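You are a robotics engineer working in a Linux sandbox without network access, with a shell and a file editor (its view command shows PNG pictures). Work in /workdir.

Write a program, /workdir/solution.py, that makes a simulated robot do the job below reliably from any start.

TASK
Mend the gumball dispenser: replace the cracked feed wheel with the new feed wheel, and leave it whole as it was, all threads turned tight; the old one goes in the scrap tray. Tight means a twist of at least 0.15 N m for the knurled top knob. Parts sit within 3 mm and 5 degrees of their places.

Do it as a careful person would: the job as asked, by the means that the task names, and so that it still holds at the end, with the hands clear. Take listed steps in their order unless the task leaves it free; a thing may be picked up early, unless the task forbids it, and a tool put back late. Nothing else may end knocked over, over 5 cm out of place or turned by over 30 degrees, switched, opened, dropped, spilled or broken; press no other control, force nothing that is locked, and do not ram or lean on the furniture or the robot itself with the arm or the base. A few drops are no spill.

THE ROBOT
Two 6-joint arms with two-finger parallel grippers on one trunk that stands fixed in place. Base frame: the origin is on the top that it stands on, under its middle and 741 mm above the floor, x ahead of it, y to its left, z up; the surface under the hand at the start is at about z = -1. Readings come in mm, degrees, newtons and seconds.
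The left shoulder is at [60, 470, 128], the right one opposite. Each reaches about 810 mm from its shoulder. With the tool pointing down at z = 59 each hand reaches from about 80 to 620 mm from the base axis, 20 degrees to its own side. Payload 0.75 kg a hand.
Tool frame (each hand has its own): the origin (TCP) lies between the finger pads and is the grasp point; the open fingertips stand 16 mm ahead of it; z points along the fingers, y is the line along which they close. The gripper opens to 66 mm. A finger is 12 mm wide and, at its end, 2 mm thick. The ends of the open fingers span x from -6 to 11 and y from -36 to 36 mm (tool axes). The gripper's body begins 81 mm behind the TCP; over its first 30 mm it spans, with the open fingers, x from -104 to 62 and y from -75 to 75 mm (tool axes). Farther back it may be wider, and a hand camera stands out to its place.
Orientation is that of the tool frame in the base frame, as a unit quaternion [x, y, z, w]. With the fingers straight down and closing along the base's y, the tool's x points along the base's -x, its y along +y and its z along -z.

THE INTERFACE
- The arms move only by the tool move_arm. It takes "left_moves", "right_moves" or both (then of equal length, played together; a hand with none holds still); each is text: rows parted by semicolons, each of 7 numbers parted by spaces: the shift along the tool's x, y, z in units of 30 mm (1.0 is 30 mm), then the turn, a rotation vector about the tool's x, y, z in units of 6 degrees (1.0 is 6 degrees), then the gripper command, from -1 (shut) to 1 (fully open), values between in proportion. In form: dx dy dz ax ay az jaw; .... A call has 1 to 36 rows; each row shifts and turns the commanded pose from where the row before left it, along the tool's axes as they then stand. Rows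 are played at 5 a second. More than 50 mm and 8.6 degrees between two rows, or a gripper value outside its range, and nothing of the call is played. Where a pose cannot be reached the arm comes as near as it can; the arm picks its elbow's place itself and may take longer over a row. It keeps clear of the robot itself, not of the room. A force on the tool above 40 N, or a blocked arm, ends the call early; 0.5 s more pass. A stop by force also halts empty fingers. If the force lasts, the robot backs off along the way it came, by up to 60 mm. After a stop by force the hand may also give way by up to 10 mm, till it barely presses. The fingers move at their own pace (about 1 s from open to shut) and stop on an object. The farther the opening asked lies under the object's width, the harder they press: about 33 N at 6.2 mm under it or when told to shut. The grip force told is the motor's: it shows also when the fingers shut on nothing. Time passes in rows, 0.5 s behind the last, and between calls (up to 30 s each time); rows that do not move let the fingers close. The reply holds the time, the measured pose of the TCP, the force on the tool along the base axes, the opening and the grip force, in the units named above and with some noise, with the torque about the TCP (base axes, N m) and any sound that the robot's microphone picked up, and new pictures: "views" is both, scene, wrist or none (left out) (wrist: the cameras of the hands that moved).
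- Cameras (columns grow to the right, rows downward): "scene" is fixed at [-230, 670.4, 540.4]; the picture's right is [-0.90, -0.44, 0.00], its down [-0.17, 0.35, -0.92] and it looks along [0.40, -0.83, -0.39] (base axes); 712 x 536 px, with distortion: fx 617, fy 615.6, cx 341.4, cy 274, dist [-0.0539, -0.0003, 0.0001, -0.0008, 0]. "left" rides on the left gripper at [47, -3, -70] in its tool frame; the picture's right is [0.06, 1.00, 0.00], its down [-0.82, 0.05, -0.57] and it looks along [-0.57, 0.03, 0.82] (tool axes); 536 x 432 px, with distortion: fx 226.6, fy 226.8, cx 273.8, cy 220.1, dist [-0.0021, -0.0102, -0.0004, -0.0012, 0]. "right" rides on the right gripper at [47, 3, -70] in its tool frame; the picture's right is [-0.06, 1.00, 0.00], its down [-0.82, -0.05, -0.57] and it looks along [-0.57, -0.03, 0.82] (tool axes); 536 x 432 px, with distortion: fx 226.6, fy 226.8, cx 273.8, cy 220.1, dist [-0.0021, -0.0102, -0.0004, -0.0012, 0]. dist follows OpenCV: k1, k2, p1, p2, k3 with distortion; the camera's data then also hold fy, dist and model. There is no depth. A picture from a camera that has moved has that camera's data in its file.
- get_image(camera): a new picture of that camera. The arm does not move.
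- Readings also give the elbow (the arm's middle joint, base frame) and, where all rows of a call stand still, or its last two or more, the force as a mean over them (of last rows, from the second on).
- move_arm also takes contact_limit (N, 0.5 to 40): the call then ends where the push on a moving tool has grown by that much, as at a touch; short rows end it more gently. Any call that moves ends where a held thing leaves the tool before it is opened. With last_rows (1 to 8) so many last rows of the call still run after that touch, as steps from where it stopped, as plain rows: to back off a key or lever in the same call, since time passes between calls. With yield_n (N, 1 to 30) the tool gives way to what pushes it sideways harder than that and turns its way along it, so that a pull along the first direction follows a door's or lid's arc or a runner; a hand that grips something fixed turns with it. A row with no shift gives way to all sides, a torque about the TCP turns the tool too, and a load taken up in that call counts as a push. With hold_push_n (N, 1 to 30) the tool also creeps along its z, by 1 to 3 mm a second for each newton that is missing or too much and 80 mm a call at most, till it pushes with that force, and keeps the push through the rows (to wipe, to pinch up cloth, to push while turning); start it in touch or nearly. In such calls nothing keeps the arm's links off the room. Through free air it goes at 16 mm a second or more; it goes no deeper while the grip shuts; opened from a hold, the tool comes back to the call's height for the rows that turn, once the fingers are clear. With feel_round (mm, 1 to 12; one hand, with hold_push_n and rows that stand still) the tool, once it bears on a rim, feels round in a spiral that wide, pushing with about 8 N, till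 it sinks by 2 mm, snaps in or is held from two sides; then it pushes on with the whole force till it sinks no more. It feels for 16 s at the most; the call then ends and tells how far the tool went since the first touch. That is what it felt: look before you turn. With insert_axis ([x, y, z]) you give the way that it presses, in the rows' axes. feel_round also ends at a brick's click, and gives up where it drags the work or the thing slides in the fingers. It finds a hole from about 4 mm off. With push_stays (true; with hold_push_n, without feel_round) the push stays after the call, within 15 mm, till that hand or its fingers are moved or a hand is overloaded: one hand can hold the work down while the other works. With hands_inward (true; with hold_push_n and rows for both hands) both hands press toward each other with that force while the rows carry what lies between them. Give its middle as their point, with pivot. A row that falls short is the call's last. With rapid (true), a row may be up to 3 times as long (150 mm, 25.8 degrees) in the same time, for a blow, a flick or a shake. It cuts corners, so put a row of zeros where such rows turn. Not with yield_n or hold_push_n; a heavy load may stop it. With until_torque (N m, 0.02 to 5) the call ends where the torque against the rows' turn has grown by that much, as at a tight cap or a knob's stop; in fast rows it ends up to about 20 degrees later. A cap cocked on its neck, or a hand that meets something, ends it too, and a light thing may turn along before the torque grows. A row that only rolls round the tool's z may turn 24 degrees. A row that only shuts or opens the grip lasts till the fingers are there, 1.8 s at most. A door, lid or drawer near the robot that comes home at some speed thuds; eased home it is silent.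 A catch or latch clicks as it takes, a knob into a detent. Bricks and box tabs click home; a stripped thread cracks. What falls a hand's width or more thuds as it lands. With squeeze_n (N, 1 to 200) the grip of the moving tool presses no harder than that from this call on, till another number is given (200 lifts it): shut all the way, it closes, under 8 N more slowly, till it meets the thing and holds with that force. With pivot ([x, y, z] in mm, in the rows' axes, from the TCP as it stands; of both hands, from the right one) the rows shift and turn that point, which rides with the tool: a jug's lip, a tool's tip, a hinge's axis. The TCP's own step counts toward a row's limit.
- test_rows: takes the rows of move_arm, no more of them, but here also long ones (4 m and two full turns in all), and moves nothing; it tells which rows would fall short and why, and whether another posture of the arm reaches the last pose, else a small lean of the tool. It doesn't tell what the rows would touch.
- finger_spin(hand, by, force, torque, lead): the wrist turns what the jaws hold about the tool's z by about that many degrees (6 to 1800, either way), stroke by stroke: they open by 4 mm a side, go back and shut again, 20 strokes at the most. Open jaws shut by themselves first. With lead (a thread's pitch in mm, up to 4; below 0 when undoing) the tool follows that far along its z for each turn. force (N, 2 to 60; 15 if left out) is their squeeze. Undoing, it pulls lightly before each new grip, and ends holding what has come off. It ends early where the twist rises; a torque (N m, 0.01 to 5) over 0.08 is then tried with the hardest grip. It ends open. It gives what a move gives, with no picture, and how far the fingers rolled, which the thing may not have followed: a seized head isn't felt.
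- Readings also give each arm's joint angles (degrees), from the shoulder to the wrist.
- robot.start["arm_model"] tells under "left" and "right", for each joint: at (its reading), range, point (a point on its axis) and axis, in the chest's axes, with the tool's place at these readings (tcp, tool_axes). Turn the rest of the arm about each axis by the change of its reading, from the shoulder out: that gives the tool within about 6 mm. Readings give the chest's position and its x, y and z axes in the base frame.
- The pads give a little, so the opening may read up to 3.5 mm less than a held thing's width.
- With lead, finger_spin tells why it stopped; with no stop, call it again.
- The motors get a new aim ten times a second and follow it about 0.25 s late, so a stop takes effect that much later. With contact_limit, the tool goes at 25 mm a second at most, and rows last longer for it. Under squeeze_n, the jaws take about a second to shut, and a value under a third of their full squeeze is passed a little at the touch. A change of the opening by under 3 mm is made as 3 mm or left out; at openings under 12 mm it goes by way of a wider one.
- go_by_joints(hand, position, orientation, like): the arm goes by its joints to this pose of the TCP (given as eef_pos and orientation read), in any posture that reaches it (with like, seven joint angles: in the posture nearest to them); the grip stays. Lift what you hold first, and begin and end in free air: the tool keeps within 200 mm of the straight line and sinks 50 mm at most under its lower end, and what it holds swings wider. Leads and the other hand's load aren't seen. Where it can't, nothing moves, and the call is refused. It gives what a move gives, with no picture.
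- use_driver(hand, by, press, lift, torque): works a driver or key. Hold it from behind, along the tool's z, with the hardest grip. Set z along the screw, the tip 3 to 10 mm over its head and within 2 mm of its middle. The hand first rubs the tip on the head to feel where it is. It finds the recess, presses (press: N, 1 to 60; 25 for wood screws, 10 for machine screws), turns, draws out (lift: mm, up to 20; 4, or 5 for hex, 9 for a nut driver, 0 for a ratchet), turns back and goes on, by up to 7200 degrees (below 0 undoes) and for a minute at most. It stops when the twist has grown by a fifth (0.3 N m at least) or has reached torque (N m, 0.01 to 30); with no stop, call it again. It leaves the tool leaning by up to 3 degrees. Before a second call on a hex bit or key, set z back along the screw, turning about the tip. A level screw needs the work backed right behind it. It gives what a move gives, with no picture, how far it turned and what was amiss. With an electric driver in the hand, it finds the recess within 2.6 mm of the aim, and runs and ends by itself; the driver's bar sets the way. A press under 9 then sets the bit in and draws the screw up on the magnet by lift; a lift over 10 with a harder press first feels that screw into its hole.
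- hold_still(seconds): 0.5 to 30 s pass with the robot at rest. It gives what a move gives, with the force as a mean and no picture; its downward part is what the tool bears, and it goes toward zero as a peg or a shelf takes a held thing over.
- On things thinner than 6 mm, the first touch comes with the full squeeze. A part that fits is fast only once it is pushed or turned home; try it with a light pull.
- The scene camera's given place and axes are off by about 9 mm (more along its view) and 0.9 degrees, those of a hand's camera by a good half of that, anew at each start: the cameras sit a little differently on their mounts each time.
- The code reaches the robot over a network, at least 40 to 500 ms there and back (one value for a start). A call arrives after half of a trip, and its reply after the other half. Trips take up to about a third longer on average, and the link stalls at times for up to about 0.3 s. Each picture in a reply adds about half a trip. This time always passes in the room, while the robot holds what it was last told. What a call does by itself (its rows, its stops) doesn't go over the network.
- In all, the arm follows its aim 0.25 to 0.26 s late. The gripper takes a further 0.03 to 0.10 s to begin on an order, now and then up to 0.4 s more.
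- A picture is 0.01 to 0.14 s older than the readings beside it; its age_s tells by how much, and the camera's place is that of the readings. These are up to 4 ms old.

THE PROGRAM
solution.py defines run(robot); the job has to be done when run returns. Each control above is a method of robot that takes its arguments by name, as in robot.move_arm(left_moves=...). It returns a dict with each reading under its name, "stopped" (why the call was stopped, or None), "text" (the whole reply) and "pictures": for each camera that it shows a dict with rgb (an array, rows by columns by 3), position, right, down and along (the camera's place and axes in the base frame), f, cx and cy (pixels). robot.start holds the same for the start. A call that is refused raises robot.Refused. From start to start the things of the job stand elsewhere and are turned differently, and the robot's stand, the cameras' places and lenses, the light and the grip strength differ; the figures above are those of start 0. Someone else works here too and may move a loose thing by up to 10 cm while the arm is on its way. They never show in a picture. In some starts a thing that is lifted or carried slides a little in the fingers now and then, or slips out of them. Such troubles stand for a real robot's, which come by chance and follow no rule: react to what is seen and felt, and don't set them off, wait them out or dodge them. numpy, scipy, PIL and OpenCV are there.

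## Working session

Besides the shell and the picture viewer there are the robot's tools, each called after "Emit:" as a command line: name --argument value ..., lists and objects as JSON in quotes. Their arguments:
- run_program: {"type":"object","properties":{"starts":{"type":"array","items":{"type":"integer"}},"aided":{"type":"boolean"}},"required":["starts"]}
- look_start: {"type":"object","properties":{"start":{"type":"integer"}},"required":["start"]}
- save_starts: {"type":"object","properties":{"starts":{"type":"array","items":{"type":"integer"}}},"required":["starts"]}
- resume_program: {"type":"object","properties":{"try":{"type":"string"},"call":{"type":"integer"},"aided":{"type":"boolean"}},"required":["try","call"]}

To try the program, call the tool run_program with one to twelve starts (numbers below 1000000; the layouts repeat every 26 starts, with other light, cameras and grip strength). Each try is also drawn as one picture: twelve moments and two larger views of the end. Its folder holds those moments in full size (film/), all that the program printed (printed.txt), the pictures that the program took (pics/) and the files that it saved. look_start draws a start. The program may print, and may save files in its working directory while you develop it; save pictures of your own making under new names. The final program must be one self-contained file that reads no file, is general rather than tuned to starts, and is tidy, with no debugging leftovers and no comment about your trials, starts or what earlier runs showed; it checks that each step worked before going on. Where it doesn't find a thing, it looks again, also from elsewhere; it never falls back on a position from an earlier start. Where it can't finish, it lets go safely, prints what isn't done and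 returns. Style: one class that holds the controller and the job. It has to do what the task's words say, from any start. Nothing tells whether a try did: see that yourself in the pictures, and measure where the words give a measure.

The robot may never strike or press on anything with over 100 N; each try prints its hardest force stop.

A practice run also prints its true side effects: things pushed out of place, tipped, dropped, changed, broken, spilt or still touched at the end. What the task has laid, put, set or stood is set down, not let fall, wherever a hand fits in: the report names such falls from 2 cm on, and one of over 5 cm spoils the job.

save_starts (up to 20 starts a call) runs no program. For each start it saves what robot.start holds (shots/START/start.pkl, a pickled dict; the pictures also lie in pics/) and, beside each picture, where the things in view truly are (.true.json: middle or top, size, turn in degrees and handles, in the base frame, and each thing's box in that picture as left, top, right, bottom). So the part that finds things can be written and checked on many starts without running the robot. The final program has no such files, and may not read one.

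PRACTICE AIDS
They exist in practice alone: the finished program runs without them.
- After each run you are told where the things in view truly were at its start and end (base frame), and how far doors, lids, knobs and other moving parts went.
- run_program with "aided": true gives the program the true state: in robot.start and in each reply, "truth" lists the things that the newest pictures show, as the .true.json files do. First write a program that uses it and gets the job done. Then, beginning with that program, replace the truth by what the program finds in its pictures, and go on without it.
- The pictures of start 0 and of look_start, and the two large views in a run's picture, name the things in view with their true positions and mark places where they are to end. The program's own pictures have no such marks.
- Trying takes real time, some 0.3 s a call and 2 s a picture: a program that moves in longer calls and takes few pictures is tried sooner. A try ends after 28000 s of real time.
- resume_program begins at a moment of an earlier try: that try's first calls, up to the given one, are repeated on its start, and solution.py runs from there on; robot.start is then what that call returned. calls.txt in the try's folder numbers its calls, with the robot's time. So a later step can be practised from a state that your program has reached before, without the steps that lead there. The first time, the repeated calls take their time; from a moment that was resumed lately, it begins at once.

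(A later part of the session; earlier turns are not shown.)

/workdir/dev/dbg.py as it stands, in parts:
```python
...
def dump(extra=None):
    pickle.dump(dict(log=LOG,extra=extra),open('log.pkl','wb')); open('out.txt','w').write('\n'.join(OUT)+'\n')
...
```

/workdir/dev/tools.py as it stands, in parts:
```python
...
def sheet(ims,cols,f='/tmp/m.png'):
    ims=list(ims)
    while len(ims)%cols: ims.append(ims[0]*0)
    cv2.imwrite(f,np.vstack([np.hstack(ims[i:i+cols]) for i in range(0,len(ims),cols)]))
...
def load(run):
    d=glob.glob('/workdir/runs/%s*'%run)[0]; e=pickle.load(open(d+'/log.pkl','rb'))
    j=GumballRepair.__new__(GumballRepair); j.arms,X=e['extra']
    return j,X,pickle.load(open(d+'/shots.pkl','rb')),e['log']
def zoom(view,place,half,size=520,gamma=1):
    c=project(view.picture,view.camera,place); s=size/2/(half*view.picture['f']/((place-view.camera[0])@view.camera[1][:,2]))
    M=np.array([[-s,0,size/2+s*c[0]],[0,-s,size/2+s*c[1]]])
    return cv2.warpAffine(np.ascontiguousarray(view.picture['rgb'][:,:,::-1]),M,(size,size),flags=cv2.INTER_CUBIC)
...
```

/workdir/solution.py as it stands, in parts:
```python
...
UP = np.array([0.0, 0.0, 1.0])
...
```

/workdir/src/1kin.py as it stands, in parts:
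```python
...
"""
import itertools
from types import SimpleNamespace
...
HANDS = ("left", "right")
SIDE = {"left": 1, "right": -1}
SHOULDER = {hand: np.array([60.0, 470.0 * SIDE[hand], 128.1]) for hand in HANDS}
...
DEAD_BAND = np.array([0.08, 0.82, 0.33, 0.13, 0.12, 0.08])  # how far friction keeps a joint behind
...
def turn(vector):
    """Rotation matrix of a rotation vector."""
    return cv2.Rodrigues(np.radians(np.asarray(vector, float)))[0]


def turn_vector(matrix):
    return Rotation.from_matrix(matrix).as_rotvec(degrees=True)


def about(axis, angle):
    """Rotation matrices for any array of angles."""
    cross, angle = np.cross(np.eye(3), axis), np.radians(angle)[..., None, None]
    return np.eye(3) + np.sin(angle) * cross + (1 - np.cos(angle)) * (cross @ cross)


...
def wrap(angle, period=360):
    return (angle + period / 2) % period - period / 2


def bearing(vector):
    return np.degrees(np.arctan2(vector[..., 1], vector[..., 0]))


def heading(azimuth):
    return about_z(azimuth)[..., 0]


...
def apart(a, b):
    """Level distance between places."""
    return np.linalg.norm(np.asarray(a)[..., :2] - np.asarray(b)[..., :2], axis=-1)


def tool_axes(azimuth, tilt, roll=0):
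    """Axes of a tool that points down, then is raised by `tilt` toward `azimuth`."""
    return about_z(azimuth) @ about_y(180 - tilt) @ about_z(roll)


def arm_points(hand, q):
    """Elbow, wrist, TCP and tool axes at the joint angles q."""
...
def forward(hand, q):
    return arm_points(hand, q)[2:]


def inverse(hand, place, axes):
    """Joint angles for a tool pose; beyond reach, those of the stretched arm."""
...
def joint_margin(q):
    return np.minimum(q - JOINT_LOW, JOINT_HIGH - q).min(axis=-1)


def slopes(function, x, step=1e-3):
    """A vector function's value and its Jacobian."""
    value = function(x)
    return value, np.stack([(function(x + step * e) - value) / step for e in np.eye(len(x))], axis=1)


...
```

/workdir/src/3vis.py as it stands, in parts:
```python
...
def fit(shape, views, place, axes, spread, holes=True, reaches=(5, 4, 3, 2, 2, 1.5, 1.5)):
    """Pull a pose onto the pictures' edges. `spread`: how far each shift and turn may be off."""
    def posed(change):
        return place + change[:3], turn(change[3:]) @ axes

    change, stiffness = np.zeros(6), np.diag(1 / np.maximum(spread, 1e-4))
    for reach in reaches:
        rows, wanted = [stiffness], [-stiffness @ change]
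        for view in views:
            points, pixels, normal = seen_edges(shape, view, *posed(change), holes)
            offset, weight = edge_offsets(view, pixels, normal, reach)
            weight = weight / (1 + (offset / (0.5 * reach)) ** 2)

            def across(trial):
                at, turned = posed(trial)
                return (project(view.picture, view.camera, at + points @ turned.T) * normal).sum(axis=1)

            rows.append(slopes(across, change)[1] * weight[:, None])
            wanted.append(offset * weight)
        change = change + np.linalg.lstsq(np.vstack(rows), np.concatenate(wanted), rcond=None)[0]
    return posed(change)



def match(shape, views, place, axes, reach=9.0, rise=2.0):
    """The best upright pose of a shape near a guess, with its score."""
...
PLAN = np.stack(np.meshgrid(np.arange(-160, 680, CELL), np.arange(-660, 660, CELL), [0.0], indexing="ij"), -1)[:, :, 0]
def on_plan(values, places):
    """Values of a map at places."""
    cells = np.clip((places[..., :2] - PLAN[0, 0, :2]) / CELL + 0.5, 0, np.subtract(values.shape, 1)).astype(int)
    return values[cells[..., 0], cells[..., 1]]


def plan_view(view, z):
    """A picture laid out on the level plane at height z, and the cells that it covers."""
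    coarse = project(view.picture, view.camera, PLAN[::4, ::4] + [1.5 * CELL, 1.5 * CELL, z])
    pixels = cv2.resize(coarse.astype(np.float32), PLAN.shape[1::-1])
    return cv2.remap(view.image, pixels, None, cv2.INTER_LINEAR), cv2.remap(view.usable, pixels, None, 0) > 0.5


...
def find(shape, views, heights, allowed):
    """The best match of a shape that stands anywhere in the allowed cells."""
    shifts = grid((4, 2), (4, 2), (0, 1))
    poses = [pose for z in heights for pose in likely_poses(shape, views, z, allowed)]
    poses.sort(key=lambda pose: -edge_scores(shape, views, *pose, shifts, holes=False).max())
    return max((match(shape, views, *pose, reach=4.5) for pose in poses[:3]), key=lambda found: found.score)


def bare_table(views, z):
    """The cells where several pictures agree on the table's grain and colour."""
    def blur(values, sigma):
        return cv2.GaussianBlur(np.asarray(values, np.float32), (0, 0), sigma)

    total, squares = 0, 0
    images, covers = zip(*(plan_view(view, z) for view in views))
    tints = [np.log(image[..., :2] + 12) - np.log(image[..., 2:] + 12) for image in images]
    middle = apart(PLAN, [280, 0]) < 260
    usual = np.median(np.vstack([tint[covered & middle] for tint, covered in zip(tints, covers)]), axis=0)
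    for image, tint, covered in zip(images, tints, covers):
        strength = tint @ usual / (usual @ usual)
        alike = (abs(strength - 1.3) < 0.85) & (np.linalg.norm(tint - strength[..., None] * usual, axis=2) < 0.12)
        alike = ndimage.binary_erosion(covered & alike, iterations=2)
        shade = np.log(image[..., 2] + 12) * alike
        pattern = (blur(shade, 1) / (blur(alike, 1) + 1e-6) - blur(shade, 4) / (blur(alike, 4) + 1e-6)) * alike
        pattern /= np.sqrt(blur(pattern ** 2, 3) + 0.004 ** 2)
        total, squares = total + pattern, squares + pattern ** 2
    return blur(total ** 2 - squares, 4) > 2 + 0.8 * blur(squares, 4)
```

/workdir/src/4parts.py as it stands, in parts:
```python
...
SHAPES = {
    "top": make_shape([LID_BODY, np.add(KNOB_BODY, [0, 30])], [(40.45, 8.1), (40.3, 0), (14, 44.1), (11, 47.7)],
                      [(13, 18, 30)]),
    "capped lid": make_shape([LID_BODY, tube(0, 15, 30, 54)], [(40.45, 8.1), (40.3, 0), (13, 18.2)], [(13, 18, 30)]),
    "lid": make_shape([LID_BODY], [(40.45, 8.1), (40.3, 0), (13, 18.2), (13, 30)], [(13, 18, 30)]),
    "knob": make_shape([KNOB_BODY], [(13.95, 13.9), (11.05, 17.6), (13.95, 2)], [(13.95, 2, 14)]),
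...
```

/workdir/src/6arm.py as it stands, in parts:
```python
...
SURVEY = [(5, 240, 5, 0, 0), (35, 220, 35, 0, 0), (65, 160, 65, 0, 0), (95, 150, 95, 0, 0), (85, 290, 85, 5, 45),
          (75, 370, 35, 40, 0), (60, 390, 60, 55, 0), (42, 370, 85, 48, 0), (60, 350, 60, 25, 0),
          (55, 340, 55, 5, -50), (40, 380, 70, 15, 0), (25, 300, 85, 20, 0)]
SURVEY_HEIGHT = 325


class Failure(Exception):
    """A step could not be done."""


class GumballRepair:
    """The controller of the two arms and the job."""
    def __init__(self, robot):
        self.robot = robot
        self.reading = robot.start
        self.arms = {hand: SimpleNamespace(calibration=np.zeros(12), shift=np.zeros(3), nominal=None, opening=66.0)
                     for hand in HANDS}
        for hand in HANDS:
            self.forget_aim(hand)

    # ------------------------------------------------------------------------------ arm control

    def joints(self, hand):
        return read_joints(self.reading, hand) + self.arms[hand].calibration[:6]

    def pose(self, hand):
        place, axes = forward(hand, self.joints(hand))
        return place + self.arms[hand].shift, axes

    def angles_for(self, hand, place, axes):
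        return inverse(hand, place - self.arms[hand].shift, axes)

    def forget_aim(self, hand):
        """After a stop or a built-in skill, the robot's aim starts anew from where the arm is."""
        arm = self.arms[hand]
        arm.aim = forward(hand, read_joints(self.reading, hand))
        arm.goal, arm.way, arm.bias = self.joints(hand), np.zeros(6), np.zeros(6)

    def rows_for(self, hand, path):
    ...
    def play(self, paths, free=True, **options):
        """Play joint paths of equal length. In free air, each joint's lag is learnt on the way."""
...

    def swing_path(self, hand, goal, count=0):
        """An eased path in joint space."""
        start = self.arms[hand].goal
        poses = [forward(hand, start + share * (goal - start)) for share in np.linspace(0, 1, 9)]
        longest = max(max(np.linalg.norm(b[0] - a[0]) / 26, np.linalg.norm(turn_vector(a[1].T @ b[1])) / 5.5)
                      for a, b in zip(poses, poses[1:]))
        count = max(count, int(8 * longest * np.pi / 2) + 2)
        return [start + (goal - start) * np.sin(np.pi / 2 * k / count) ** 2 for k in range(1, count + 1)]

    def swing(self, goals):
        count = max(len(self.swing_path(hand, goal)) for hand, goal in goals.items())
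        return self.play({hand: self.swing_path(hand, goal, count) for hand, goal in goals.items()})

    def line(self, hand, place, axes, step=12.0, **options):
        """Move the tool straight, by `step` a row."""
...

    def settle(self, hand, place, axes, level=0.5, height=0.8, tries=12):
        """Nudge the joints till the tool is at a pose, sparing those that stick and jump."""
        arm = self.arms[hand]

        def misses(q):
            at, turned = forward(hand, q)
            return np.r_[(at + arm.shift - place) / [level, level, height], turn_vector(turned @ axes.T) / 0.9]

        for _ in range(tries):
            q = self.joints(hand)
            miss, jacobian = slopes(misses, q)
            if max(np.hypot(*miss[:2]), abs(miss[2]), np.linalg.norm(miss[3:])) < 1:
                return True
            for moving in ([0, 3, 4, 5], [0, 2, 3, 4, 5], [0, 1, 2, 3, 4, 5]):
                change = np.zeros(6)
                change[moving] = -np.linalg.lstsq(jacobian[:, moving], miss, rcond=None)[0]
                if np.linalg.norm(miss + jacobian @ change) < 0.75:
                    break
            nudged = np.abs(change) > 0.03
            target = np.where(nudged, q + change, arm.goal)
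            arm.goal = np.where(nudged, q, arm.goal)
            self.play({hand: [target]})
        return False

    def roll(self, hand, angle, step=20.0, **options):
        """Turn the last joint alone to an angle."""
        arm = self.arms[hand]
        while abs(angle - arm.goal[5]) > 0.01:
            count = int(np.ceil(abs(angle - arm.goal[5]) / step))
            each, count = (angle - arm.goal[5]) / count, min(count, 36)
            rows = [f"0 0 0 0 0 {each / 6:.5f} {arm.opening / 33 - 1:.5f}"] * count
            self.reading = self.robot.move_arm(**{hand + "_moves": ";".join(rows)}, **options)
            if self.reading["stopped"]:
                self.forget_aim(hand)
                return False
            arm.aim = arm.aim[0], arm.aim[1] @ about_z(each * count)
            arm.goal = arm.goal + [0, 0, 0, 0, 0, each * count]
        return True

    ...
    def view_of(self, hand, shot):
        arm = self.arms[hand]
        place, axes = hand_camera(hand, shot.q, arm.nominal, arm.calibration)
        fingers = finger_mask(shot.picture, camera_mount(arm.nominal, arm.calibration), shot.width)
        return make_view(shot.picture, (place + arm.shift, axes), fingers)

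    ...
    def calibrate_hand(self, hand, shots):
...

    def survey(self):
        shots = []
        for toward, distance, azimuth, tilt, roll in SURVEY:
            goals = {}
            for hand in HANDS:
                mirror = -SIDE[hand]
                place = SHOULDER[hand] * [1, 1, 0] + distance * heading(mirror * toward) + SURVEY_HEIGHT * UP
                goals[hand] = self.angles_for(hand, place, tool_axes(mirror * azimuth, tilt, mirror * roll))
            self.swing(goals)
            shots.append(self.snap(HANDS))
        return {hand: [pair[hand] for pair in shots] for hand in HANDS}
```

View /tmp/m.png

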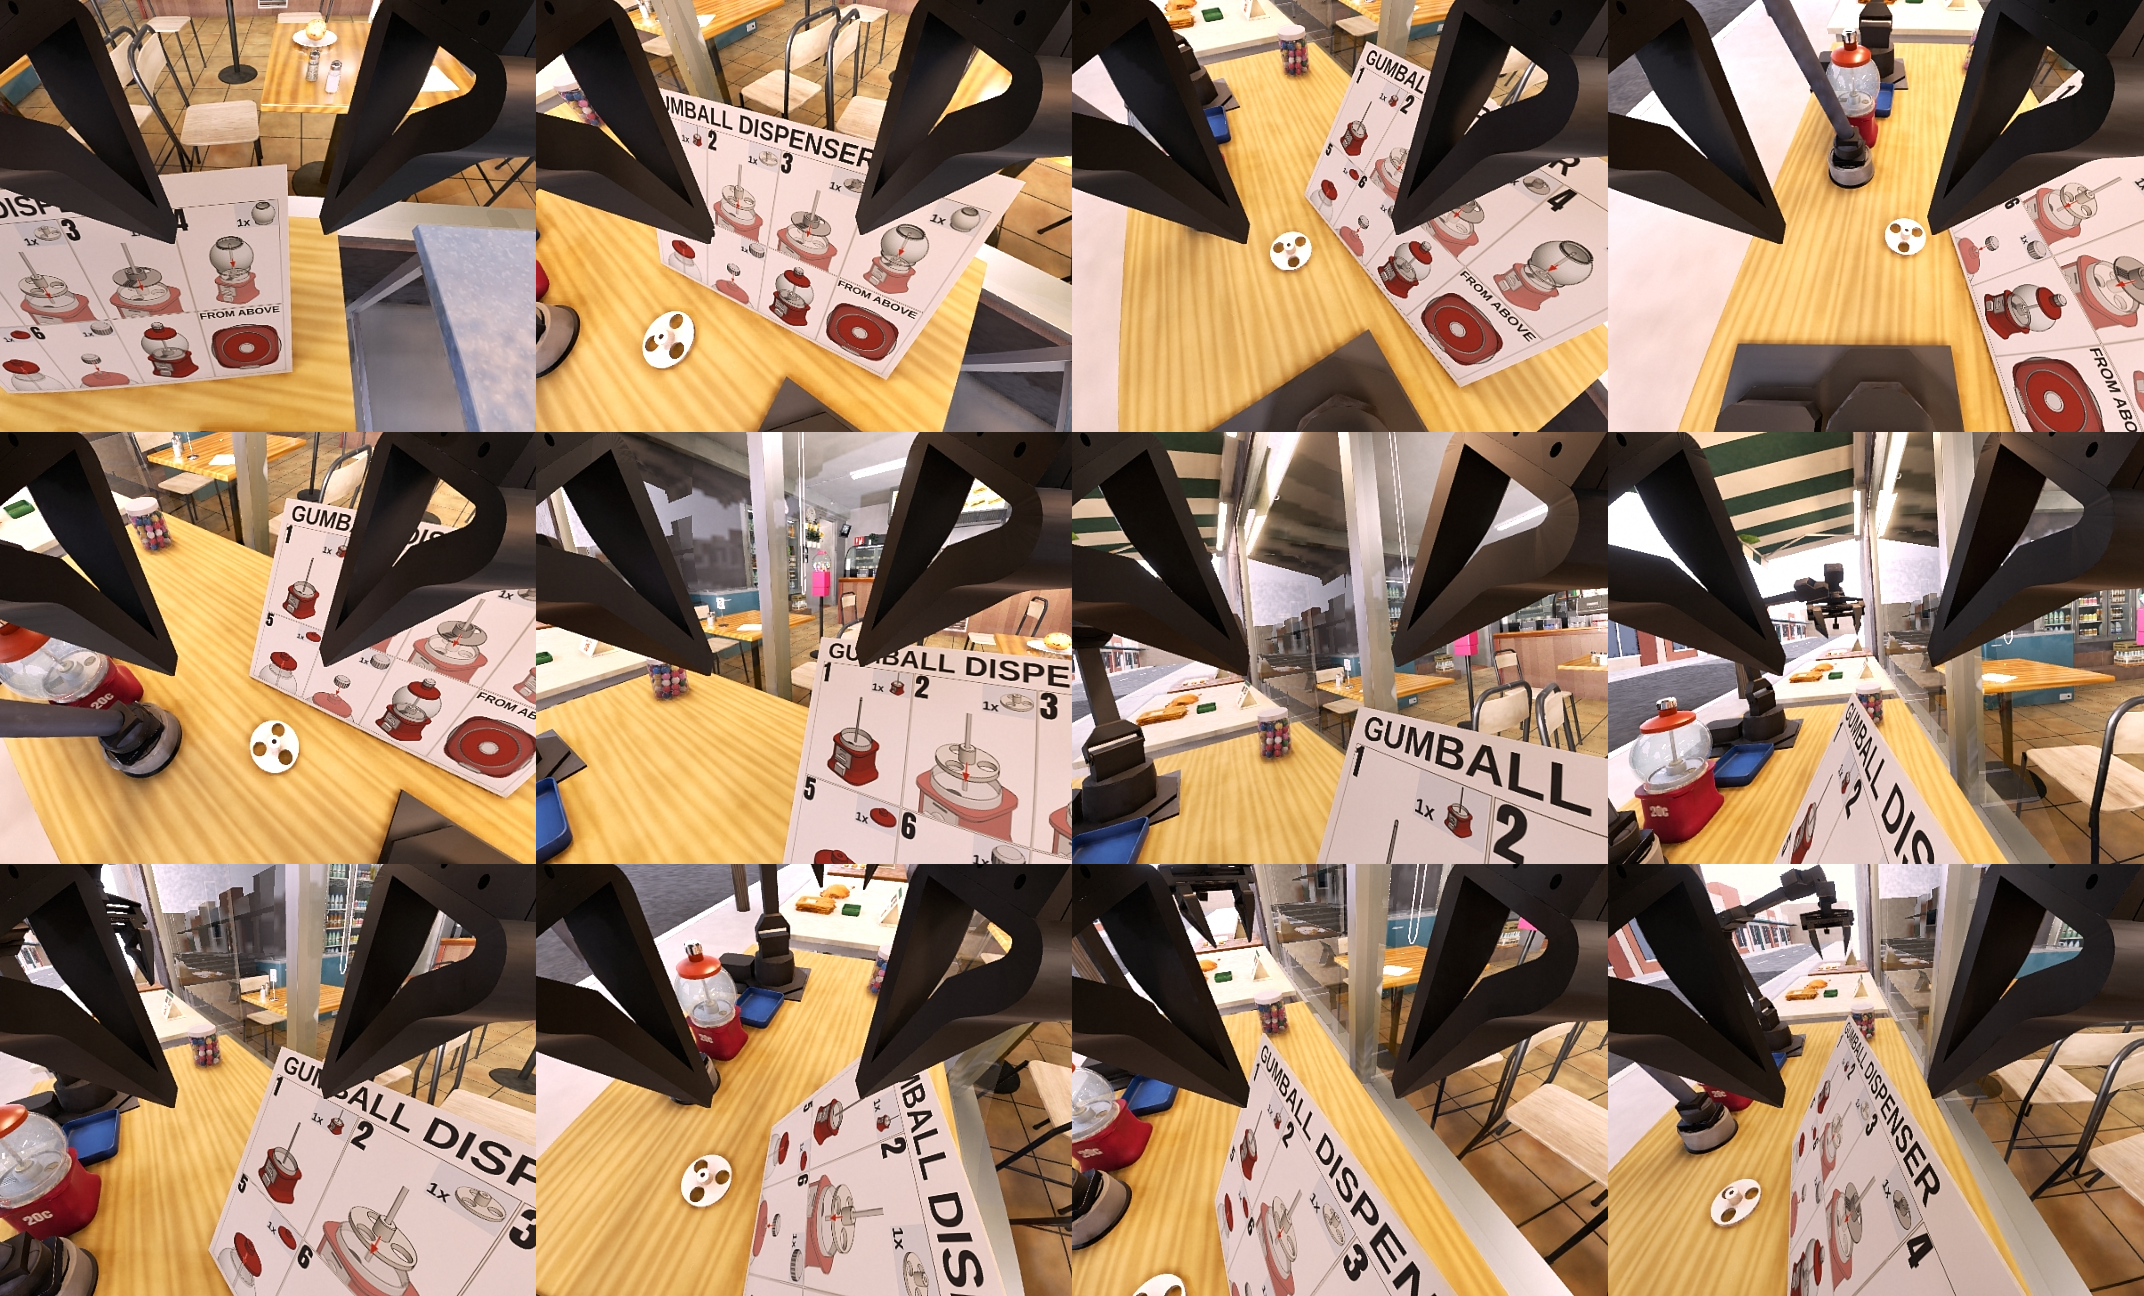

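```bash
cd /workdir && python3 - <<'E'
import re
s=open('src/3vis.py').read()
i=s.index('def bare_table')
s=s[:i]+'''def shared_grain(images, masks):
    """The cells where the masked parts of several plan views show the same fine pattern."""
    def blur(values, sigma):
        return cv2.GaussianBlur(np.asarray(values, np.float32), (0, 0), sigma)

    total, squares = 0, 0
    for image, mask in zip(images, masks):
        mask = ndimage.binary_erosion(mask, iterations=2)
        shade = np.log(image[..., 2] + 12) * mask
        pattern = (blur(shade, 1) / (blur(mask, 1) + 1e-6) - blur(shade, 4) / (blur(mask, 4) + 1e-6)) * mask
        pattern /= np.sqrt(blur(pattern ** 2, 3) + 0.004 ** 2)
        total, squares = total + pattern, squares + pattern ** 2
    return blur(total ** 2 - squares, 4) > 2 + 0.8 * blur(squares, 4)


def bare_table(views, z):
    """The cells where several pictures agree on the table's grain and colour."""
    images, covers = zip(*(plan_view(view, z) for view in views))
    tints = [np.log(image[..., :2] + 12) - np.log(image[..., 2:] + 12) for image in images]
    flat = shared_grain(images, covers) & (apart(PLAN, [100, 0]) < 300)
    usual = np.median(np.vstack([tint[covered & flat] for tint, covered in zip(tints, covers)]), axis=0)
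    masks = []
    for tint, covered in zip(tints, covers):
        strength = tint @ usual / (usual @ usual)
        off_hue = np.linalg.norm(tint - strength[..., None] * usual, axis=2)
        masks.append(covered & (abs(strength - 1.3) < 0.85) & (off_hue < 0.12))
    return shared_grain(images, masks)
'''
s=s.replace('    return posed(change)\n\n\n\n','    return posed(change)\n\n\n')
open('src/3vis.py','w').write(s)
E
cat > dev/t14.py <<'E'
exec(open('dev/tools.py').read())
j,X,S,L=load('012'); print({k:len(v) for k,v in S.items()})
ims=[]
for s in S['platetable']: ims.append(zoom(j.view_of('left',s),np.array([355,184,8.]),60,480))
for s in S['platehand'][:3]+S['plateat']:
    v=j.view_of('left',s); p,R=forward('left',s.q+j.arms['left'].calibration[:6]); ims.append(zoom(v,p+j.arms['left'].shift-15*UP,60,480))
sheet(ims,4)
E
python3 dev/t14.py
```

```text
{'side': 2, 'plate': 4, 'plateat': 1, 'platehand': 4, 'platetable': 4, 'afterplate': 5, 'crackedat': 1, 'crackedhand': 4, 'crackedtable': 4, 'aftercracked': 5}
```

View /tmp/m.png

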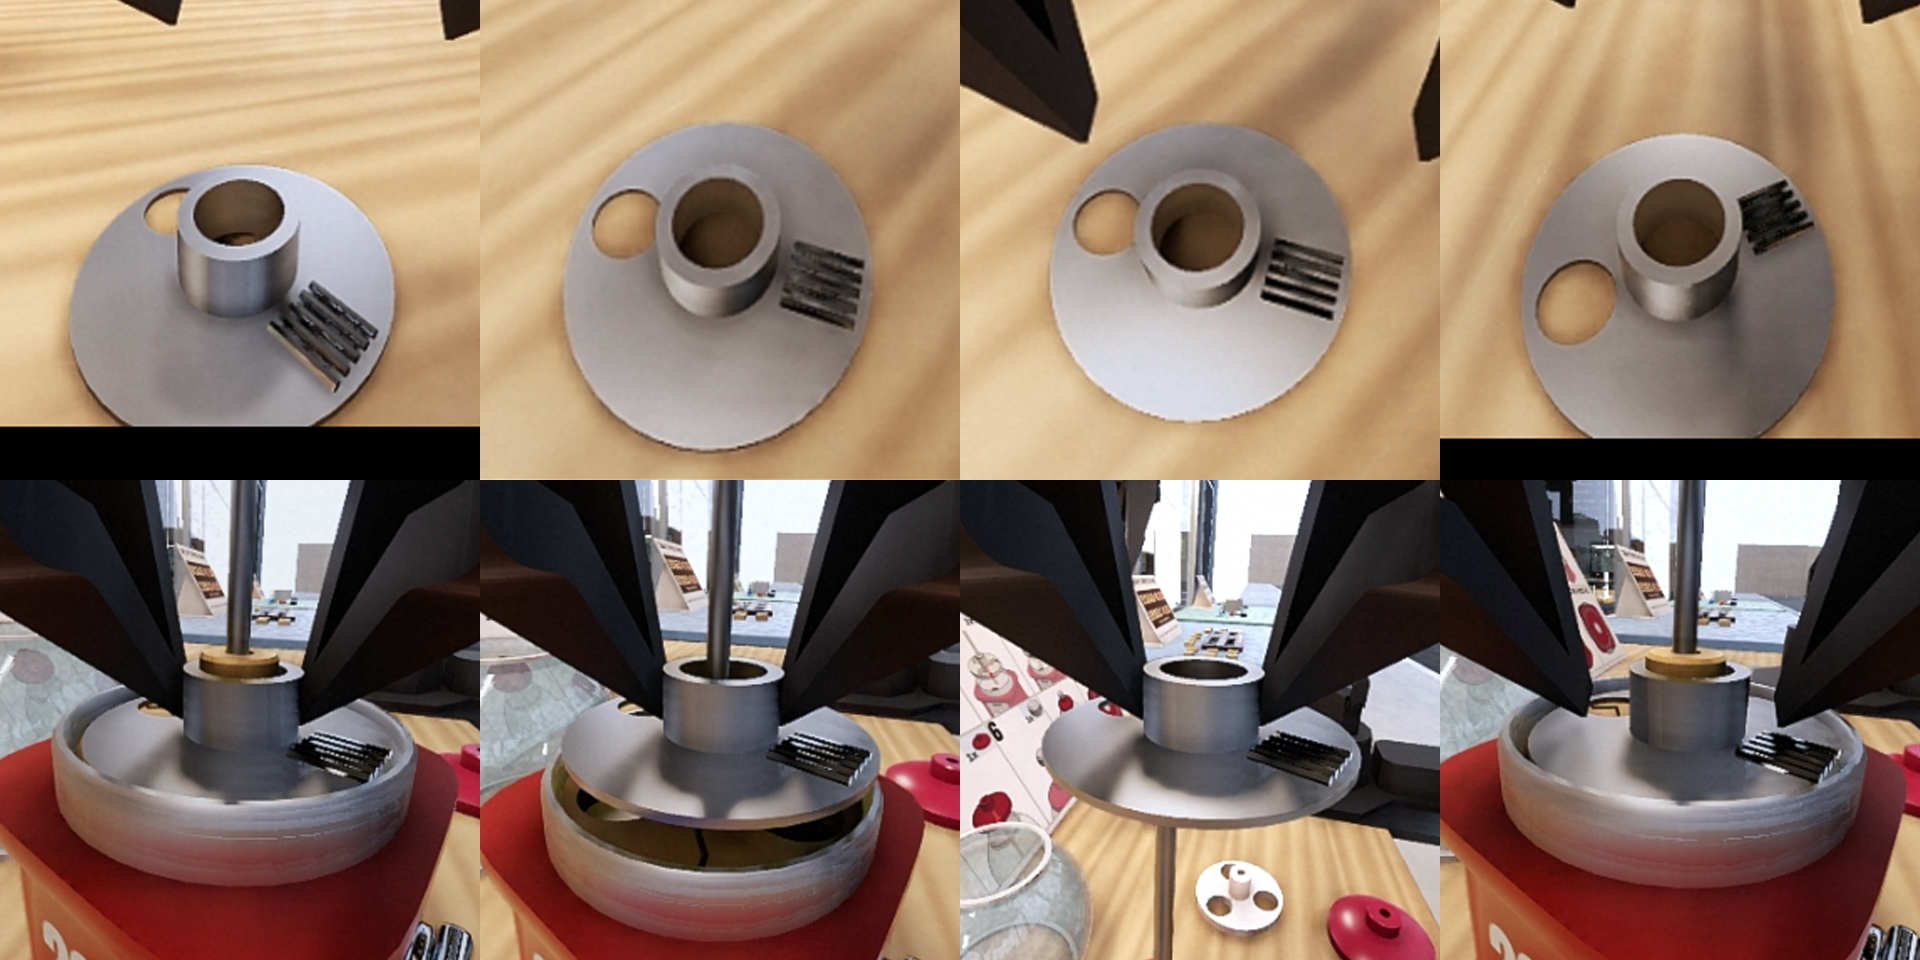

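```bash
cd /workdir && python3 - <<'E'
import json,glob
for n in range(40):
    T={}
    for f in glob.glob('shots/%d/pics/*.true.json'%n)+glob.glob('shots/%d/*.true.json'%n):
        d=json.load(open(f)); d=d if isinstance(d,list) else d.get('things',d)
        for t in d:
            if 'yaw' in t: T[t['name']]=t
    y=[T[k]['yaw'] for k in ('red machine base','cracked feed wheel','brush plate','gumball globe','globe lid','knurled top knob') if k in T]
    print(n,max(y)-min(y),len(y),end=' | ')
E
python3 - <<'E'
import pickle
L=pickle.load(open('/workdir/runs/012_start0/log.pkl','rb'))['log']
print(L[5][2]['text']); print(L[5][2].keys())
E
cat /workdir/runs/012_start0/printed.txt | head; ls /workdir/runs/012_start0
```

```text
0 0.0 6 | 1 0.0 5 | 2 0.0 6 | 3 0.0 6 | 4 0.0 6 | 5 0.0 6 | 6 0.0 6 | 7 0.0 6 | 8 0.0 6 | 9 0.0 6 | 10 0.0 6 | 11 0.0 6 | 12 0.0 6 | 13 0.0 6 | 14 0.0 6 | 15 0.0 6 | 16 0.0 6 | 17 0.0 5 | 18 0.0 6 | 19 0.0 6 | 20 0.0 6 | 21 0.0 6 | 22 0.0 6 | 23 0.0 6 | 24 0.0 6 | 25 0.0 6 | 26 0.0 6 | 27 0.0 5 | 28 0.0 6 | 29 0.0 5 | 30 0.0 6 | 31 0.0 6 | 32 0.0 6 | 33 0.0 6 | 34 0.0 6 | 35 0.0 6 | 36 0.0 6 | 37 0.0 5 | 38 0.0 6 | 39 0.0 6 | time: 504.7
left_eef_pos: [149.5, 33.8, 277.1]
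left_orientation: [0.61, 0.773, -0.113, 0.133]
left_wrist_force: [-1.9, 8.9, -6.8]
left_torque: [-0.23, 0.0, -0.06]
left_width: 65.9
left_grasp_force: 0.0
left_joint angles: [78.4, 3.9, 0.0, 78.2, 0.0, 77.9, 1.8]
left_elbow: [75.8, 392.0, 423.1]
right_eef_pos: [270.7, -155.4, 292.5]
right_orientation: [0.827, -0.439, -0.303, -0.177]
right_wrist_force: [6.7, 5.1, 4.4]
right_torque: [-0.19, 0.1, 0.13]
right_width: 65.9
right_grasp_force: 0.0
right_joint angles: [36.0, -2.6, 0.0, 90.1, 40.9, 89.1, -87.5]
right_elbow: [96.9, -442.9, 430.0]
left joints allow a turn about the tool's z of: [170.0, -170.0]
chest position: [0.1, 0.1, 128.2]
chest axes: [[1.0, 0.0, 0.0], [0.0, 1.0, 0.0], [0.0, 0.0, 1.0]]
stops so far: 1, the hardest at 65 N
dict_keys(['stopped', 'text', 'time', 'left_eef_pos', 'left_orientation', 'left_wrist_force', 'left_torque', 'left_width', 'left_grasp_force', 'left_joint angles', 'left_elbow', 'right_eef_pos', 'right_orientation', 'right_wrist_force', 'right_torque', 'right_width', 'right_grasp_force', 'right_joint angles', 'right_elbow', "left joints allow a turn about the tool's z of", 'chest position', 'chest axes', 'stops so far', 'truth', 'pictures'])
calls.txt
film
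film.png
log.pkl
out.txt
pics
printed.txt
shots.pkl
solution.py
```

```bash
cd /workdir && cp -r src /tmp/src_backup_1 && cat >> src/4parts.py <<'E'


@dataclass
class Part:
    """How a part sits on the dispenser and how it is held. Heights count from its foot."""
    shape: str
    radius: float
    height: float
    seat: float  # height of its foot over the table when it is in place
    entry: float  # how far over the seat it has to find its way in
    shown_as: tuple  # the dispenser's look while this is the top part, and that shape's height
    period: int  # the turn after which it fits again
    tilts: tuple  # tilts of the tool that hold it well
    least_tilt: int  # the tilt at which the gripper clears the rod
    floor: float  # height of the fingertips
    pinch: tuple  # the point of the tool that lies on its axis
    width: float  # the opening that holds it
    loose: float  # the opening that lets go
    firm: float = 0  # the opening to ask for; the globe is held by spreading the fingers in its neck


WHEEL = Part("wheel", radius=39, height=30, seat=88, entry=141, shown_as=("base with wheel", 0), period=120,
             tilts=(40, 35, 45, 15, 0, -15), least_tilt=35, floor=13.5, pinch=(3, 0, 9), width=18.5, loose=34)
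PARTS = {
    "cracked wheel": WHEEL,
    "new wheel": WHEEL,
    "plate": Part("plate", radius=39, height=18, seat=96, entry=22, shown_as=("base with plate", 0), period=360,
                  tilts=(40, 35, 45, 15, 0), least_tilt=35, floor=7.5, pinch=(3, 0, 9), width=28.7, loose=42),
    "globe": Part("globe", radius=62, height=108, seat=88, entry=15, shown_as=("seated globe", 88), period=360,
                  tilts=(20, 10, 30), least_tilt=10, floor=93, pinch=(3.3, 0, 3), width=47.9, loose=36, firm=66),
    "lid": Part("lid", radius=41, height=30, seat=190, entry=39, shown_as=("lid", 190), period=360,
                tilts=(10, 20, 0, 30), least_tilt=0, floor=20.5, pinch=(3, 0, 11), width=24.8, loose=42),
    "knob": Part("knob", radius=15, height=18, seat=225.5, entry=4, shown_as=("capped lid", 190), period=10,
                 tilts=(0, 4, 8), least_tilt=0, floor=3, pinch=(0, 0, 11), width=27.4, loose=42),
}
ROD_TIP = 229
AZIMUTHS = np.arange(0, 360, 10)


def grasp_pose(part, foot, azimuth, tilt):
    """The tool's pose that holds a part standing at `foot`."""
    plain = tool_axes(0, tilt)
    lowest = min(plain[2] @ corner for corner in ([-6, 0, 16], [11, 0, 16]))
    return foot + (part.floor - lowest) * UP - (plain[0] @ part.pinch) * heading(azimuth), tool_axes(azimuth, tilt)


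def carry_costs(start, end):
    """From costs by grip and azimuth at both ends, those by turn on the way, grip and first azimuth."""
    return np.stack([start + np.roll(end, -steps, axis=-1) for steps in range(len(AZIMUTHS))], axis=-3)
E
sed -i 's/^import itertools$/import itertools\nfrom dataclasses import dataclass/' src/1kin.py
python3 - <<'E'
s=open('/workdir/src/6arm.py').read()
s=s.replace('''class Failure(Exception):
    """A step could not be done."""
''','''# Balls that cover the gripper, fingertips first: x, y, z in the tool frame, and radius.
HAND_BALLS = [(2, -20, 0, 17), (2, 20, 0, 17), (0, -25, -50, 26), (0, 25, -50, 26), (-10, -50, -105, 28),
              (-10, 50, -105, 28), (42, 0, -90, 22), (-95, 0, -117, 28), (-55, 0, -125, 25), (0, 0, -150, 38)]
# Upright cylinders that cover the mast's foot and the arms' bases: x, y, radius, height.
ROBOT_BLOCKS = [(0, 0, 54, 60), (0, 0, 35, 115), (60, 470, 78, 170), (60, -470, 78, 170),
                (-60, 470, 85, 85), (-60, -470, 85, 85)]
WALL_HEIGHT = 275  # what covers the table and is not part of the job is taken to be this high


class Mishap(Exception):
    """A step went wrong and may be tried again."""


class Failure(Exception):
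    """A step could not be done."""
''')
s=s.replace('SURVEY_HEIGHT = 325\n\n\n','SURVEY_HEIGHT = 325\n')
s=s.replace('''        for hand in HANDS:
            self.forget_aim(hand)

''','''        self.things = {}  # where each thing was last seen: the place of its foot, and its yaw
        self.stack = ["cracked wheel", "plate", "globe", "lid", "knob"]
        self.held = None  # the part in the working hand, and its pose in the tool frame
        self.table = 0.0
        self.floor_gap = self.wall_gap = None  # maps of the distance to what isn't bare table
        for hand in HANDS:
            self.forget_aim(hand)

''',1)
s=s.replace('''                    self.forget_aim(hand)
                return False
            for hand in paths:
                arm = self.arms[hand]
                arm.bias += 0.7 * free * (np.abs(arm.goal - before[hand]) > 0.02) * (arm.goal - self.joints(hand))
        return True
''','''                    self.forget_aim(hand)
                raise Mishap(f"the arm stopped short: {self.reading['stopped'] or 'out of reach'}")
            for hand in paths:
                arm = self.arms[hand]
                arm.bias += 0.7 * free * (np.abs(arm.goal - before[hand]) > 0.02) * (arm.goal - self.joints(hand))
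''')
s=s.replace('''        return self.play({hand: self.swing_path''','''        self.play({hand: self.swing_path''')
s=s.replace('''    def swing_path(self, hand, goal, count=0):
        """An eased path in joint space."""
        start = self.arms[hand].goal
        poses = [forward(hand, start + share * (goal - start)) for share in np.linspace(0, 1, 9)]
        longest = max(max(np.linalg.norm(b[0] - a[0]) / 26, np.linalg.norm(turn_vector(a[1].T @ b[1])) / 5.5)
                      for a, b in zip(poses, poses[1:]))
        count = max(count, int(8 * longest * np.pi / 2) + 2)
        return [start + (goal - start) * np.sin(np.pi / 2 * k / count) ** 2 for k in range(1, count + 1)]

    def swing(self, goals):
        count = max(len(self.swing_path(hand, goal)) for hand, goal in goals.items())
        self.play({hand: self.swing_path(hand, goal, count) for hand, goal in goals.items()})
''','''    def swing(self, goals):
        count = max(len(swing_path(hand, self.arms[hand].goal, goal)) for hand, goal in goals.items())
        self.play({hand: swing_path(hand, self.arms[hand].goal, goal, count) for hand, goal in goals.items()})
''')
i=s.index('        arm = self.arms[hand]\n        start, start_axes'); k=s.index('    def settle')
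s=s[:i]+'''        arm = self.arms[hand]
        self.play({hand: line_path(hand, arm.goal, place - arm.shift, axes, step)}, **options)

'''+s[k:]
s=s.replace('''        arm = self.arms[hand]

        def misses(q):''','''        arm = self.arms[hand]
        bias_limits = arm.bias - 0.3 - DEAD_BAND / 2, arm.bias + 0.3 + DEAD_BAND / 2

        def misses(q):''')
s=s.replace('''            self.play({hand: [target]})
        return False
''','''            self.play({hand: [target]})
            arm.bias = np.clip(arm.bias, *bias_limits)
        return False

    def lower(self, hand, place, axes, slack):
        """Lower the tool till it is held up or `slack` under a place; gives its height over that place."""
        give = 1.5 + 0.009 * apart(place, SHOULDER[hand])  # a lag beyond what friction explains
        height = reached = self.pose(hand)[0][2] - place[2]
        while reached > -slack:
            height -= 0.6 * give
            self.line(hand, place + height * UP, axes, free=False)
            reached = self.pose(hand)[0][2] - place[2]
            if reached - height > give:
                self.line(hand, place + (reached - 0.3 * give) * UP, axes, free=False)
                break
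        return reached
''')
s=s.replace('''    def survey(self):
        shots = []
        for toward, distance, azimuth, tilt, roll in SURVEY:
            goals = {}
            for hand in HANDS:
                mirror = -SIDE[hand]
                place = SHOULDER[hand] * [1, 1, 0] + distance * heading(mirror * toward) + SURVEY_HEIGHT * UP
                goals[hand] = self.angles_for(hand, place, tool_axes(mirror * azimuth, tilt, mirror * roll))
            self.swing(goals)
''','''    def survey(self):
        shots = []
        for stop in SURVEY:
            self.swing({hand: self.angles_for(hand, *survey_pose(hand, *stop)) for hand in HANDS})
''')
s=s.replace('''

class Mishap''','''

def survey_pose(hand, toward, distance, azimuth, tilt, roll):
    mirror = -SIDE[hand]
    return (SHOULDER[hand] * [1, 1, 0] + distance * heading(mirror * toward) + SURVEY_HEIGHT * UP,
            tool_axes(mirror * azimuth, tilt, mirror * roll))


class Mishap''',1)
open('/workdir/src/6arm.py','w').write(s)
s=open('/workdir/src/1kin.py').read()
s=s.replace('''def slopes(''','''def within_reach(hand, place, axes):
    """These tool axes, leant no more than the arm needs to reach the place."""
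    angles = np.array(sorted(range(-25, 50), key=abs))
    leant = about(np.cross(heading(bearing(place - SHOULDER[hand])), UP), angles) @ axes
    return leant[np.minimum(joint_margin(inverse(hand, place, leant)), 3).argmax()]


def swing_path(hand, start, goal, count=0):
    """An eased path in joint space, in steps that fit a row."""
    places, axes = forward(hand, np.linspace(start, goal, 9))
    longest = max(np.linalg.norm(places[1:] - places[:-1], axis=1).max() / 26,
                  np.linalg.norm(turn_vector(axes[1:] @ axes[:-1].transpose(0, 2, 1)), axis=1).max() / 5.5)
    count = max(count, int(8 * longest * np.pi / 2) + 2)
    return start + (goal - start) * np.sin(np.linspace(0, np.pi / 2, count + 1)[1:, None]) ** 2


def line_path(hand, start, place, axes, step):
    """The joint angles along a straight way of the tool."""
    start_place, start_axes = forward(hand, start)
    shift, spin = place - start_place, turn_vector(axes @ start_axes.T)
    shares = np.linspace(0, 1, int(max(np.linalg.norm(shift) / step, np.linalg.norm(spin) / 5)) + 2)[1:, None]
    return inverse(hand, start_place + shares * shift, np.array([turn(part) for part in shares * spin]) @ start_axes)


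def slopes(''')
open('/workdir/src/1kin.py','w').write(s)
E
cat > src/7room.py <<'E'
    def take_stock(self):
        """Calibrate both hands, and find the dispenser, the new wheel, the tray and the bare table."""
        shots, views, tops = self.survey(), {}, {}
        for hand in HANDS:
            if self.calibrate_hand(hand, shots[hand]) < 200:
                raise Failure(f"the {hand} hand's camera could not be calibrated")
            views[hand] = [self.view_of(hand, shot) for shot in shots[hand]]
            heights = PARTS["lid"].seat + np.arange(-15, 16, 6)
            tops[hand] = find(SHAPES["top"], views[hand], heights, apart(PLAN, [150, 0]) < 450)
        best = max(tops.values(), key=lambda top: top.score)
        if best.score < SURE:
            raise Mishap("the dispenser was not found")
        agreeing = [hand for hand in HANDS if apart(tops[hand].place, best.place) < 45]
        top = np.mean([tops[hand].place for hand in agreeing], axis=0)
        for hand in agreeing:
            self.arms[hand].shift += top - tops[hand].place
            views[hand] = [self.view_of(hand, shot) for shot in shots[hand]]
        self.table = top[2] - PARTS["lid"].seat
        self.things = {name: SimpleNamespace(yaw=0.0) for name in ["base"] + self.stack}
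        self.place_base(top - PARTS["lid"].seat * UP)
        for name, shape in (("new wheel", "wheel"), ("tray", "tray")):
            found = max((find(SHAPES[shape], views[hand], [self.table], apart(PLAN, top) > 80) for hand in HANDS),
                        key=lambda each: each.score)
            if found.score < SURE:
                raise Mishap(f"the {name} was not found")
            self.things[name] = SimpleNamespace(place=found.place, yaw=bearing(found.axes[:, 0]))
        self.map_table(bare_table(views["left"], self.table) | bare_table(views["right"], self.table))

    def place_base(self, place):
        self.things["base"].place = place
        for name in self.stack:
            self.things[name].place = place + PARTS[name].seat * UP

    # ------------------------------------------------------------------------------ keeping clear

    def map_table(self, bare):
        def distance_to(cells):
            return CELL * ndimage.distance_transform_edt(~cells)

        bare = distance_to(distance_to(~bare) > 22) <= 22
        self.floor_gap = distance_to(~bare)
        unknown = ~bare & (PLAN[..., 0] > 185)  # ahead of the arms' base plates
        for x, y, radius, _ in self.blocks():
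            unknown &= apart(PLAN, [x, y]) > radius + 25
        walls = distance_to(distance_to(~unknown) > 20) <= 28
        self.wall_gap = distance_to(walls) - distance_to(~walls)

    def blocks(self):
        """Upright cylinders that cover the known things: x, y, radius, height."""
        sizes = {"base": [(74, 88), (44, 103), (4, ROD_TIP)], "tray": [(92, 28)]}
        for name, part in PARTS.items():
            if not (self.held and self.held.name == name):
                sizes[name] = [(part.radius, part.height + part.seat * (name in self.stack))]
        return ROBOT_BLOCKS + [(*self.things[name].place[:2], *size) for name in sizes for size in sizes[name]]

    def clearance(self, hand, q, at_work=None):
        """The gap round the arm and its load, for any array of joint angles.

        The table and what stands at the place `at_work` don't count when that is given.
        """
        elbow, wrist, place, axes = arm_points(hand, q)
        probes = [(place + axes @ point, radius, radius) for *point, radius in HAND_BALLS]
        probes += [(wrist + share * (elbow - wrist), 36, 36) for share in (0, 0.2, 0.4, 0.7)]
        if self.held:
            probes.append((place + axes @ self.held.place, PARTS[self.held.name].radius, 0))
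        blocks, gaps = np.array(self.blocks()), []
        ignored = 0 if at_work is None else 1000 * (apart(at_work[..., None, :], blocks) < 10)
        for point, radius, depth in probes:
            point = point + self.arms[hand].shift
            height = point[..., 2:] - depth - self.table
            sideways = apart(point[..., None, :], blocks) - blocks[:, 2] - radius
            gaps.append((np.maximum(sideways, height - blocks[:, 3]) + ignored).min(axis=-1))
            to_wall = on_plan(self.wall_gap, point - WALL_LEAN * np.minimum(height, WALL_HEIGHT))
            gaps.append(np.maximum(to_wall - radius, height[..., 0] - WALL_HEIGHT))
            gaps.append(apart(point, MAST_LEAN * np.maximum(point[..., 2:] - 100, 0)) - 19 - radius)
            if at_work is None:
                gaps.append(height[..., 0])
        return np.min(gaps, axis=0)

    def strain(self, hand, q, at_work=None):
        """How awkward or cramped postures are; infinite where they can't be taken."""
        margin = joint_margin(q)
        able, gap = margin > 1, np.zeros(margin.shape)
        work = None if at_work is None else np.broadcast_to(at_work, q.shape[:-1] + (3,))[able]
        gap[able] = self.clearance(hand, q[able], work)
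        reach = apart(forward(hand, q)[0], SHOULDER[hand])
        cost = 8 / np.maximum(margin, 1) + (reach / 430) ** 3 + (q[..., 3] / 65) ** 2 + np.exp((25 - gap) / 10)
        return np.where(gap > 0, cost, np.inf)

    def travel(self, hand, place, axes):
        """Go to a pose by the clearest of several ways: up, across and down."""
        def rise(q, level):
            at, turned = forward(hand, q)
            path = np.vstack([q, line_path(hand, q, at + max(self.table + level - at[2], 0) * UP, turned, 16)])
            return path[np.logical_and.accumulate(joint_margin(path) >= min(joint_margin(q), 0))]

        goal, ways = self.angles_for(hand, place, axes), []
        for level in (0, 120, 180, 240, 290, 330, 370, 410, 440):
            up, down = rise(self.arms[hand].goal, level), rise(goal, level)
            middle = (up[-1] + down[-1]) / 2
            drawn_in = inverse(hand, SHOULDER[hand] * [1, 1, 0] + 230 * heading(middle[0]) + max(level, 120) * UP,
                               tool_axes(middle[0], 15, middle[5]))
            for stops in ([up[-1], down[-1]], [up[-1], drawn_in, down[-1]]):
                across = [swing_path(hand, a, b) for a, b in zip(stops, stops[1:])]
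                path = np.vstack([up[1:], *across, down[::-1]])
                gaps = self.clearance(hand, path)
                ways.append((np.exp((30 - gaps) / 8).sum() + 0.3 * len(path), gaps, path))
        _, gaps, path = min(ways, key=lambda way: way[0])
        if joint_margin(goal) < -1 or gaps.min() < min(gaps[0], gaps[-1], 5) - 5:
            raise Mishap("there is no clear way for the arm")
        self.play({hand: path})

    def park(self, hand):
        place, axes = survey_pose(hand, *SURVEY[0])
        if np.linalg.norm(self.pose(hand)[0] - place) > 30:
            self.travel(hand, place, axes)

    def call_on(self, hand):
        """Only one arm works at a time; the other waits at its side of the table."""
        self.park(HANDS[1 - HANDS.index(hand)])

    # ---------------------------------------------------------------------------------- planning

    def free_spots(self, name):
        """Places on the table for a part, and how much it would be in the way at each."""
        part, spots = PARTS[name], PLAN[::14, ::14].reshape(-1, 3) + self.table * UP
        blocks = np.array(self.blocks())
        gaps = apart(spots[:, None], blocks) - blocks[:, 2] - part.radius
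        room = on_plan(self.floor_gap, spots) - part.radius
        costs = (np.exp(-gaps / 55) @ (1 + (part.height + np.minimum(blocks[:, 3], 110)) / 35)
                 + 6 * np.exp(-room / 25) + 5 * np.exp((part.radius - on_plan(self.wall_gap, spots)) / 50))
        free = (room > 20) & (gaps.min(axis=1) > 25)
        return spots[free], costs[free]

    def grasp_costs(self, part, feet, grips, turned=0):
        """The strain of holding and lifting a part, by place, grip (hand and tilt) and azimuth."""
        feet, costs = np.reshape(feet, (-1, 1, 3)), []
        on_rod = apart(feet, self.things["base"].place) < 10
        lift = np.where(on_rod, ROD_TIP + ROD_GAP - part.seat, 45)[..., None] * UP
        for hand, tilt in grips:
            place, axes = grasp_pose(part, feet, AZIMUTHS + turned, tilt)
            cost = self.strain(hand, self.angles_for(hand, np.array([place, place + lift]), axes), feet).max(axis=0)
            barred = on_rod & (tilt < part.least_tilt) | (SIDE[hand] * feet[..., 1] < -220)
            costs.append(np.where(barred, np.inf, cost + 0.25 * part.tilts.index(tilt)))
        return np.stack(costs, axis=1).astype(np.float32)

    def plan(self, name, target):
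        """The next carry that brings a part "aside", to the "tray" or to its "seat", maybe by way of the table."""
        part, thing = PARTS[name], self.things[name]
        grips = list(itertools.product(HANDS, part.tilts))
        spots, crowding = self.free_spots(name)
        here, there = self.grasp_costs(part, thing.place, grips), self.grasp_costs(part, spots, grips)
        costs, turned = carry_costs(here, there) + crowding[:, None, None, None], 0
        costs += (abs(wrap(AZIMUTHS)) / 400 + apart(spots, thing.place)[:, None] / 500)[..., None, None]
        if target != "aside":
            goal, period = self.things["tray"].place + TRAY_FLOOR * UP, 10
            if target == "seat":
                base = self.things["base"]
                goal, period, turned = base.place + part.seat * UP, part.period, base.yaw - thing.yaw
            at_goal = self.grasp_costs(part, goal, grips, turned)
            onward = carry_costs(there, at_goal).min(axis=(-2, -1))
            fitting = np.where((AZIMUTHS[:, None] + AZIMUTHS) % period == 0, 0, np.inf)
            costs += (onward[:, None] + fitting).min(axis=-1)[..., None, None]
            direct = carry_costs(here, at_goal) + fitting[0, :, None, None]
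            if direct.min() <= costs.min():
                costs, spots = direct, [goal]
            else:
                target, turned = "aside", 0
        if not np.isfinite(costs).any():
            raise Failure(f"neither hand can carry the {name}")
        spot, steps, grip, azimuth = np.unravel_index(costs.argmin(), costs.shape)
        return SimpleNamespace(hand=grips[grip][0], tilt=grips[grip][1], azimuth=AZIMUTHS[azimuth], target=target,
                               place=spots[spot], yaw=thing.yaw + turned + AZIMUTHS[steps], cost=costs.min())

E
cat > dev/stock.py <<'E'
# cache/stock_N.pkl from cached surveys
exec(open('/workdir/dev/tools.py').read())
for n in map(int,sys.argv[1:]):
    j=GumballRepair.__new__(GumballRepair); j.arms,shots,T=pickle.load(open('/workdir/cache/%s.pkl'%n,'rb'))
    for h in HANDS: j.arms[h].shift=np.zeros(3)
    j.stack=["cracked wheel", "plate", "globe", "lid", "knob"]; j.held=None
    j.survey=lambda: shots; j.calibrate_hand=lambda h,s:1000; B=[]; mt=j.map_table; j.map_table=lambda b:(B.append(b),mt(b))
    j.take_stock(); d={k:v for k,v in vars(j).items() if not callable(v)}
    pickle.dump((d,B[0],T),open('/workdir/stock/%s.pkl'%n,'wb')); print(n,[j.arms[h].shift for h in HANDS],j.things['lid'].place+15*UP-T['globe lid']['centre'])
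E
mkdir -p stock; (python3 dev/stock.py 27 28 29 30 31 33 & python3 dev/stock.py 34 37 39 40 42 46; wait)
```

```text
Traceback (most recent call last):
  File "/workdir/dev/stock.py", line 2, in <module>
    exec(open('/workdir/dev/tools.py').read())
    ~~~~^^^^^^^^^^^^^^^^^^^^^^^^^^^^^^^^^^^^^^
  File "<string>", line 2, in <module>
  File "/workdir/src/7room.py", line 1
    def take_stock(self):
IndentationError: unexpected indent
Traceback (most recent call last):
  File "/workdir/dev/stock.py", line 2, in <module>
    exec(open('/workdir/dev/tools.py').read())
    ~~~~^^^^^^^^^^^^^^^^^^^^^^^^^^^^^^^^^^^^^^
  File "<string>", line 2, in <module>
  File "/workdir/src/7room.py", line 1
    def take_stock(self):
IndentationError: unexpected indent
```

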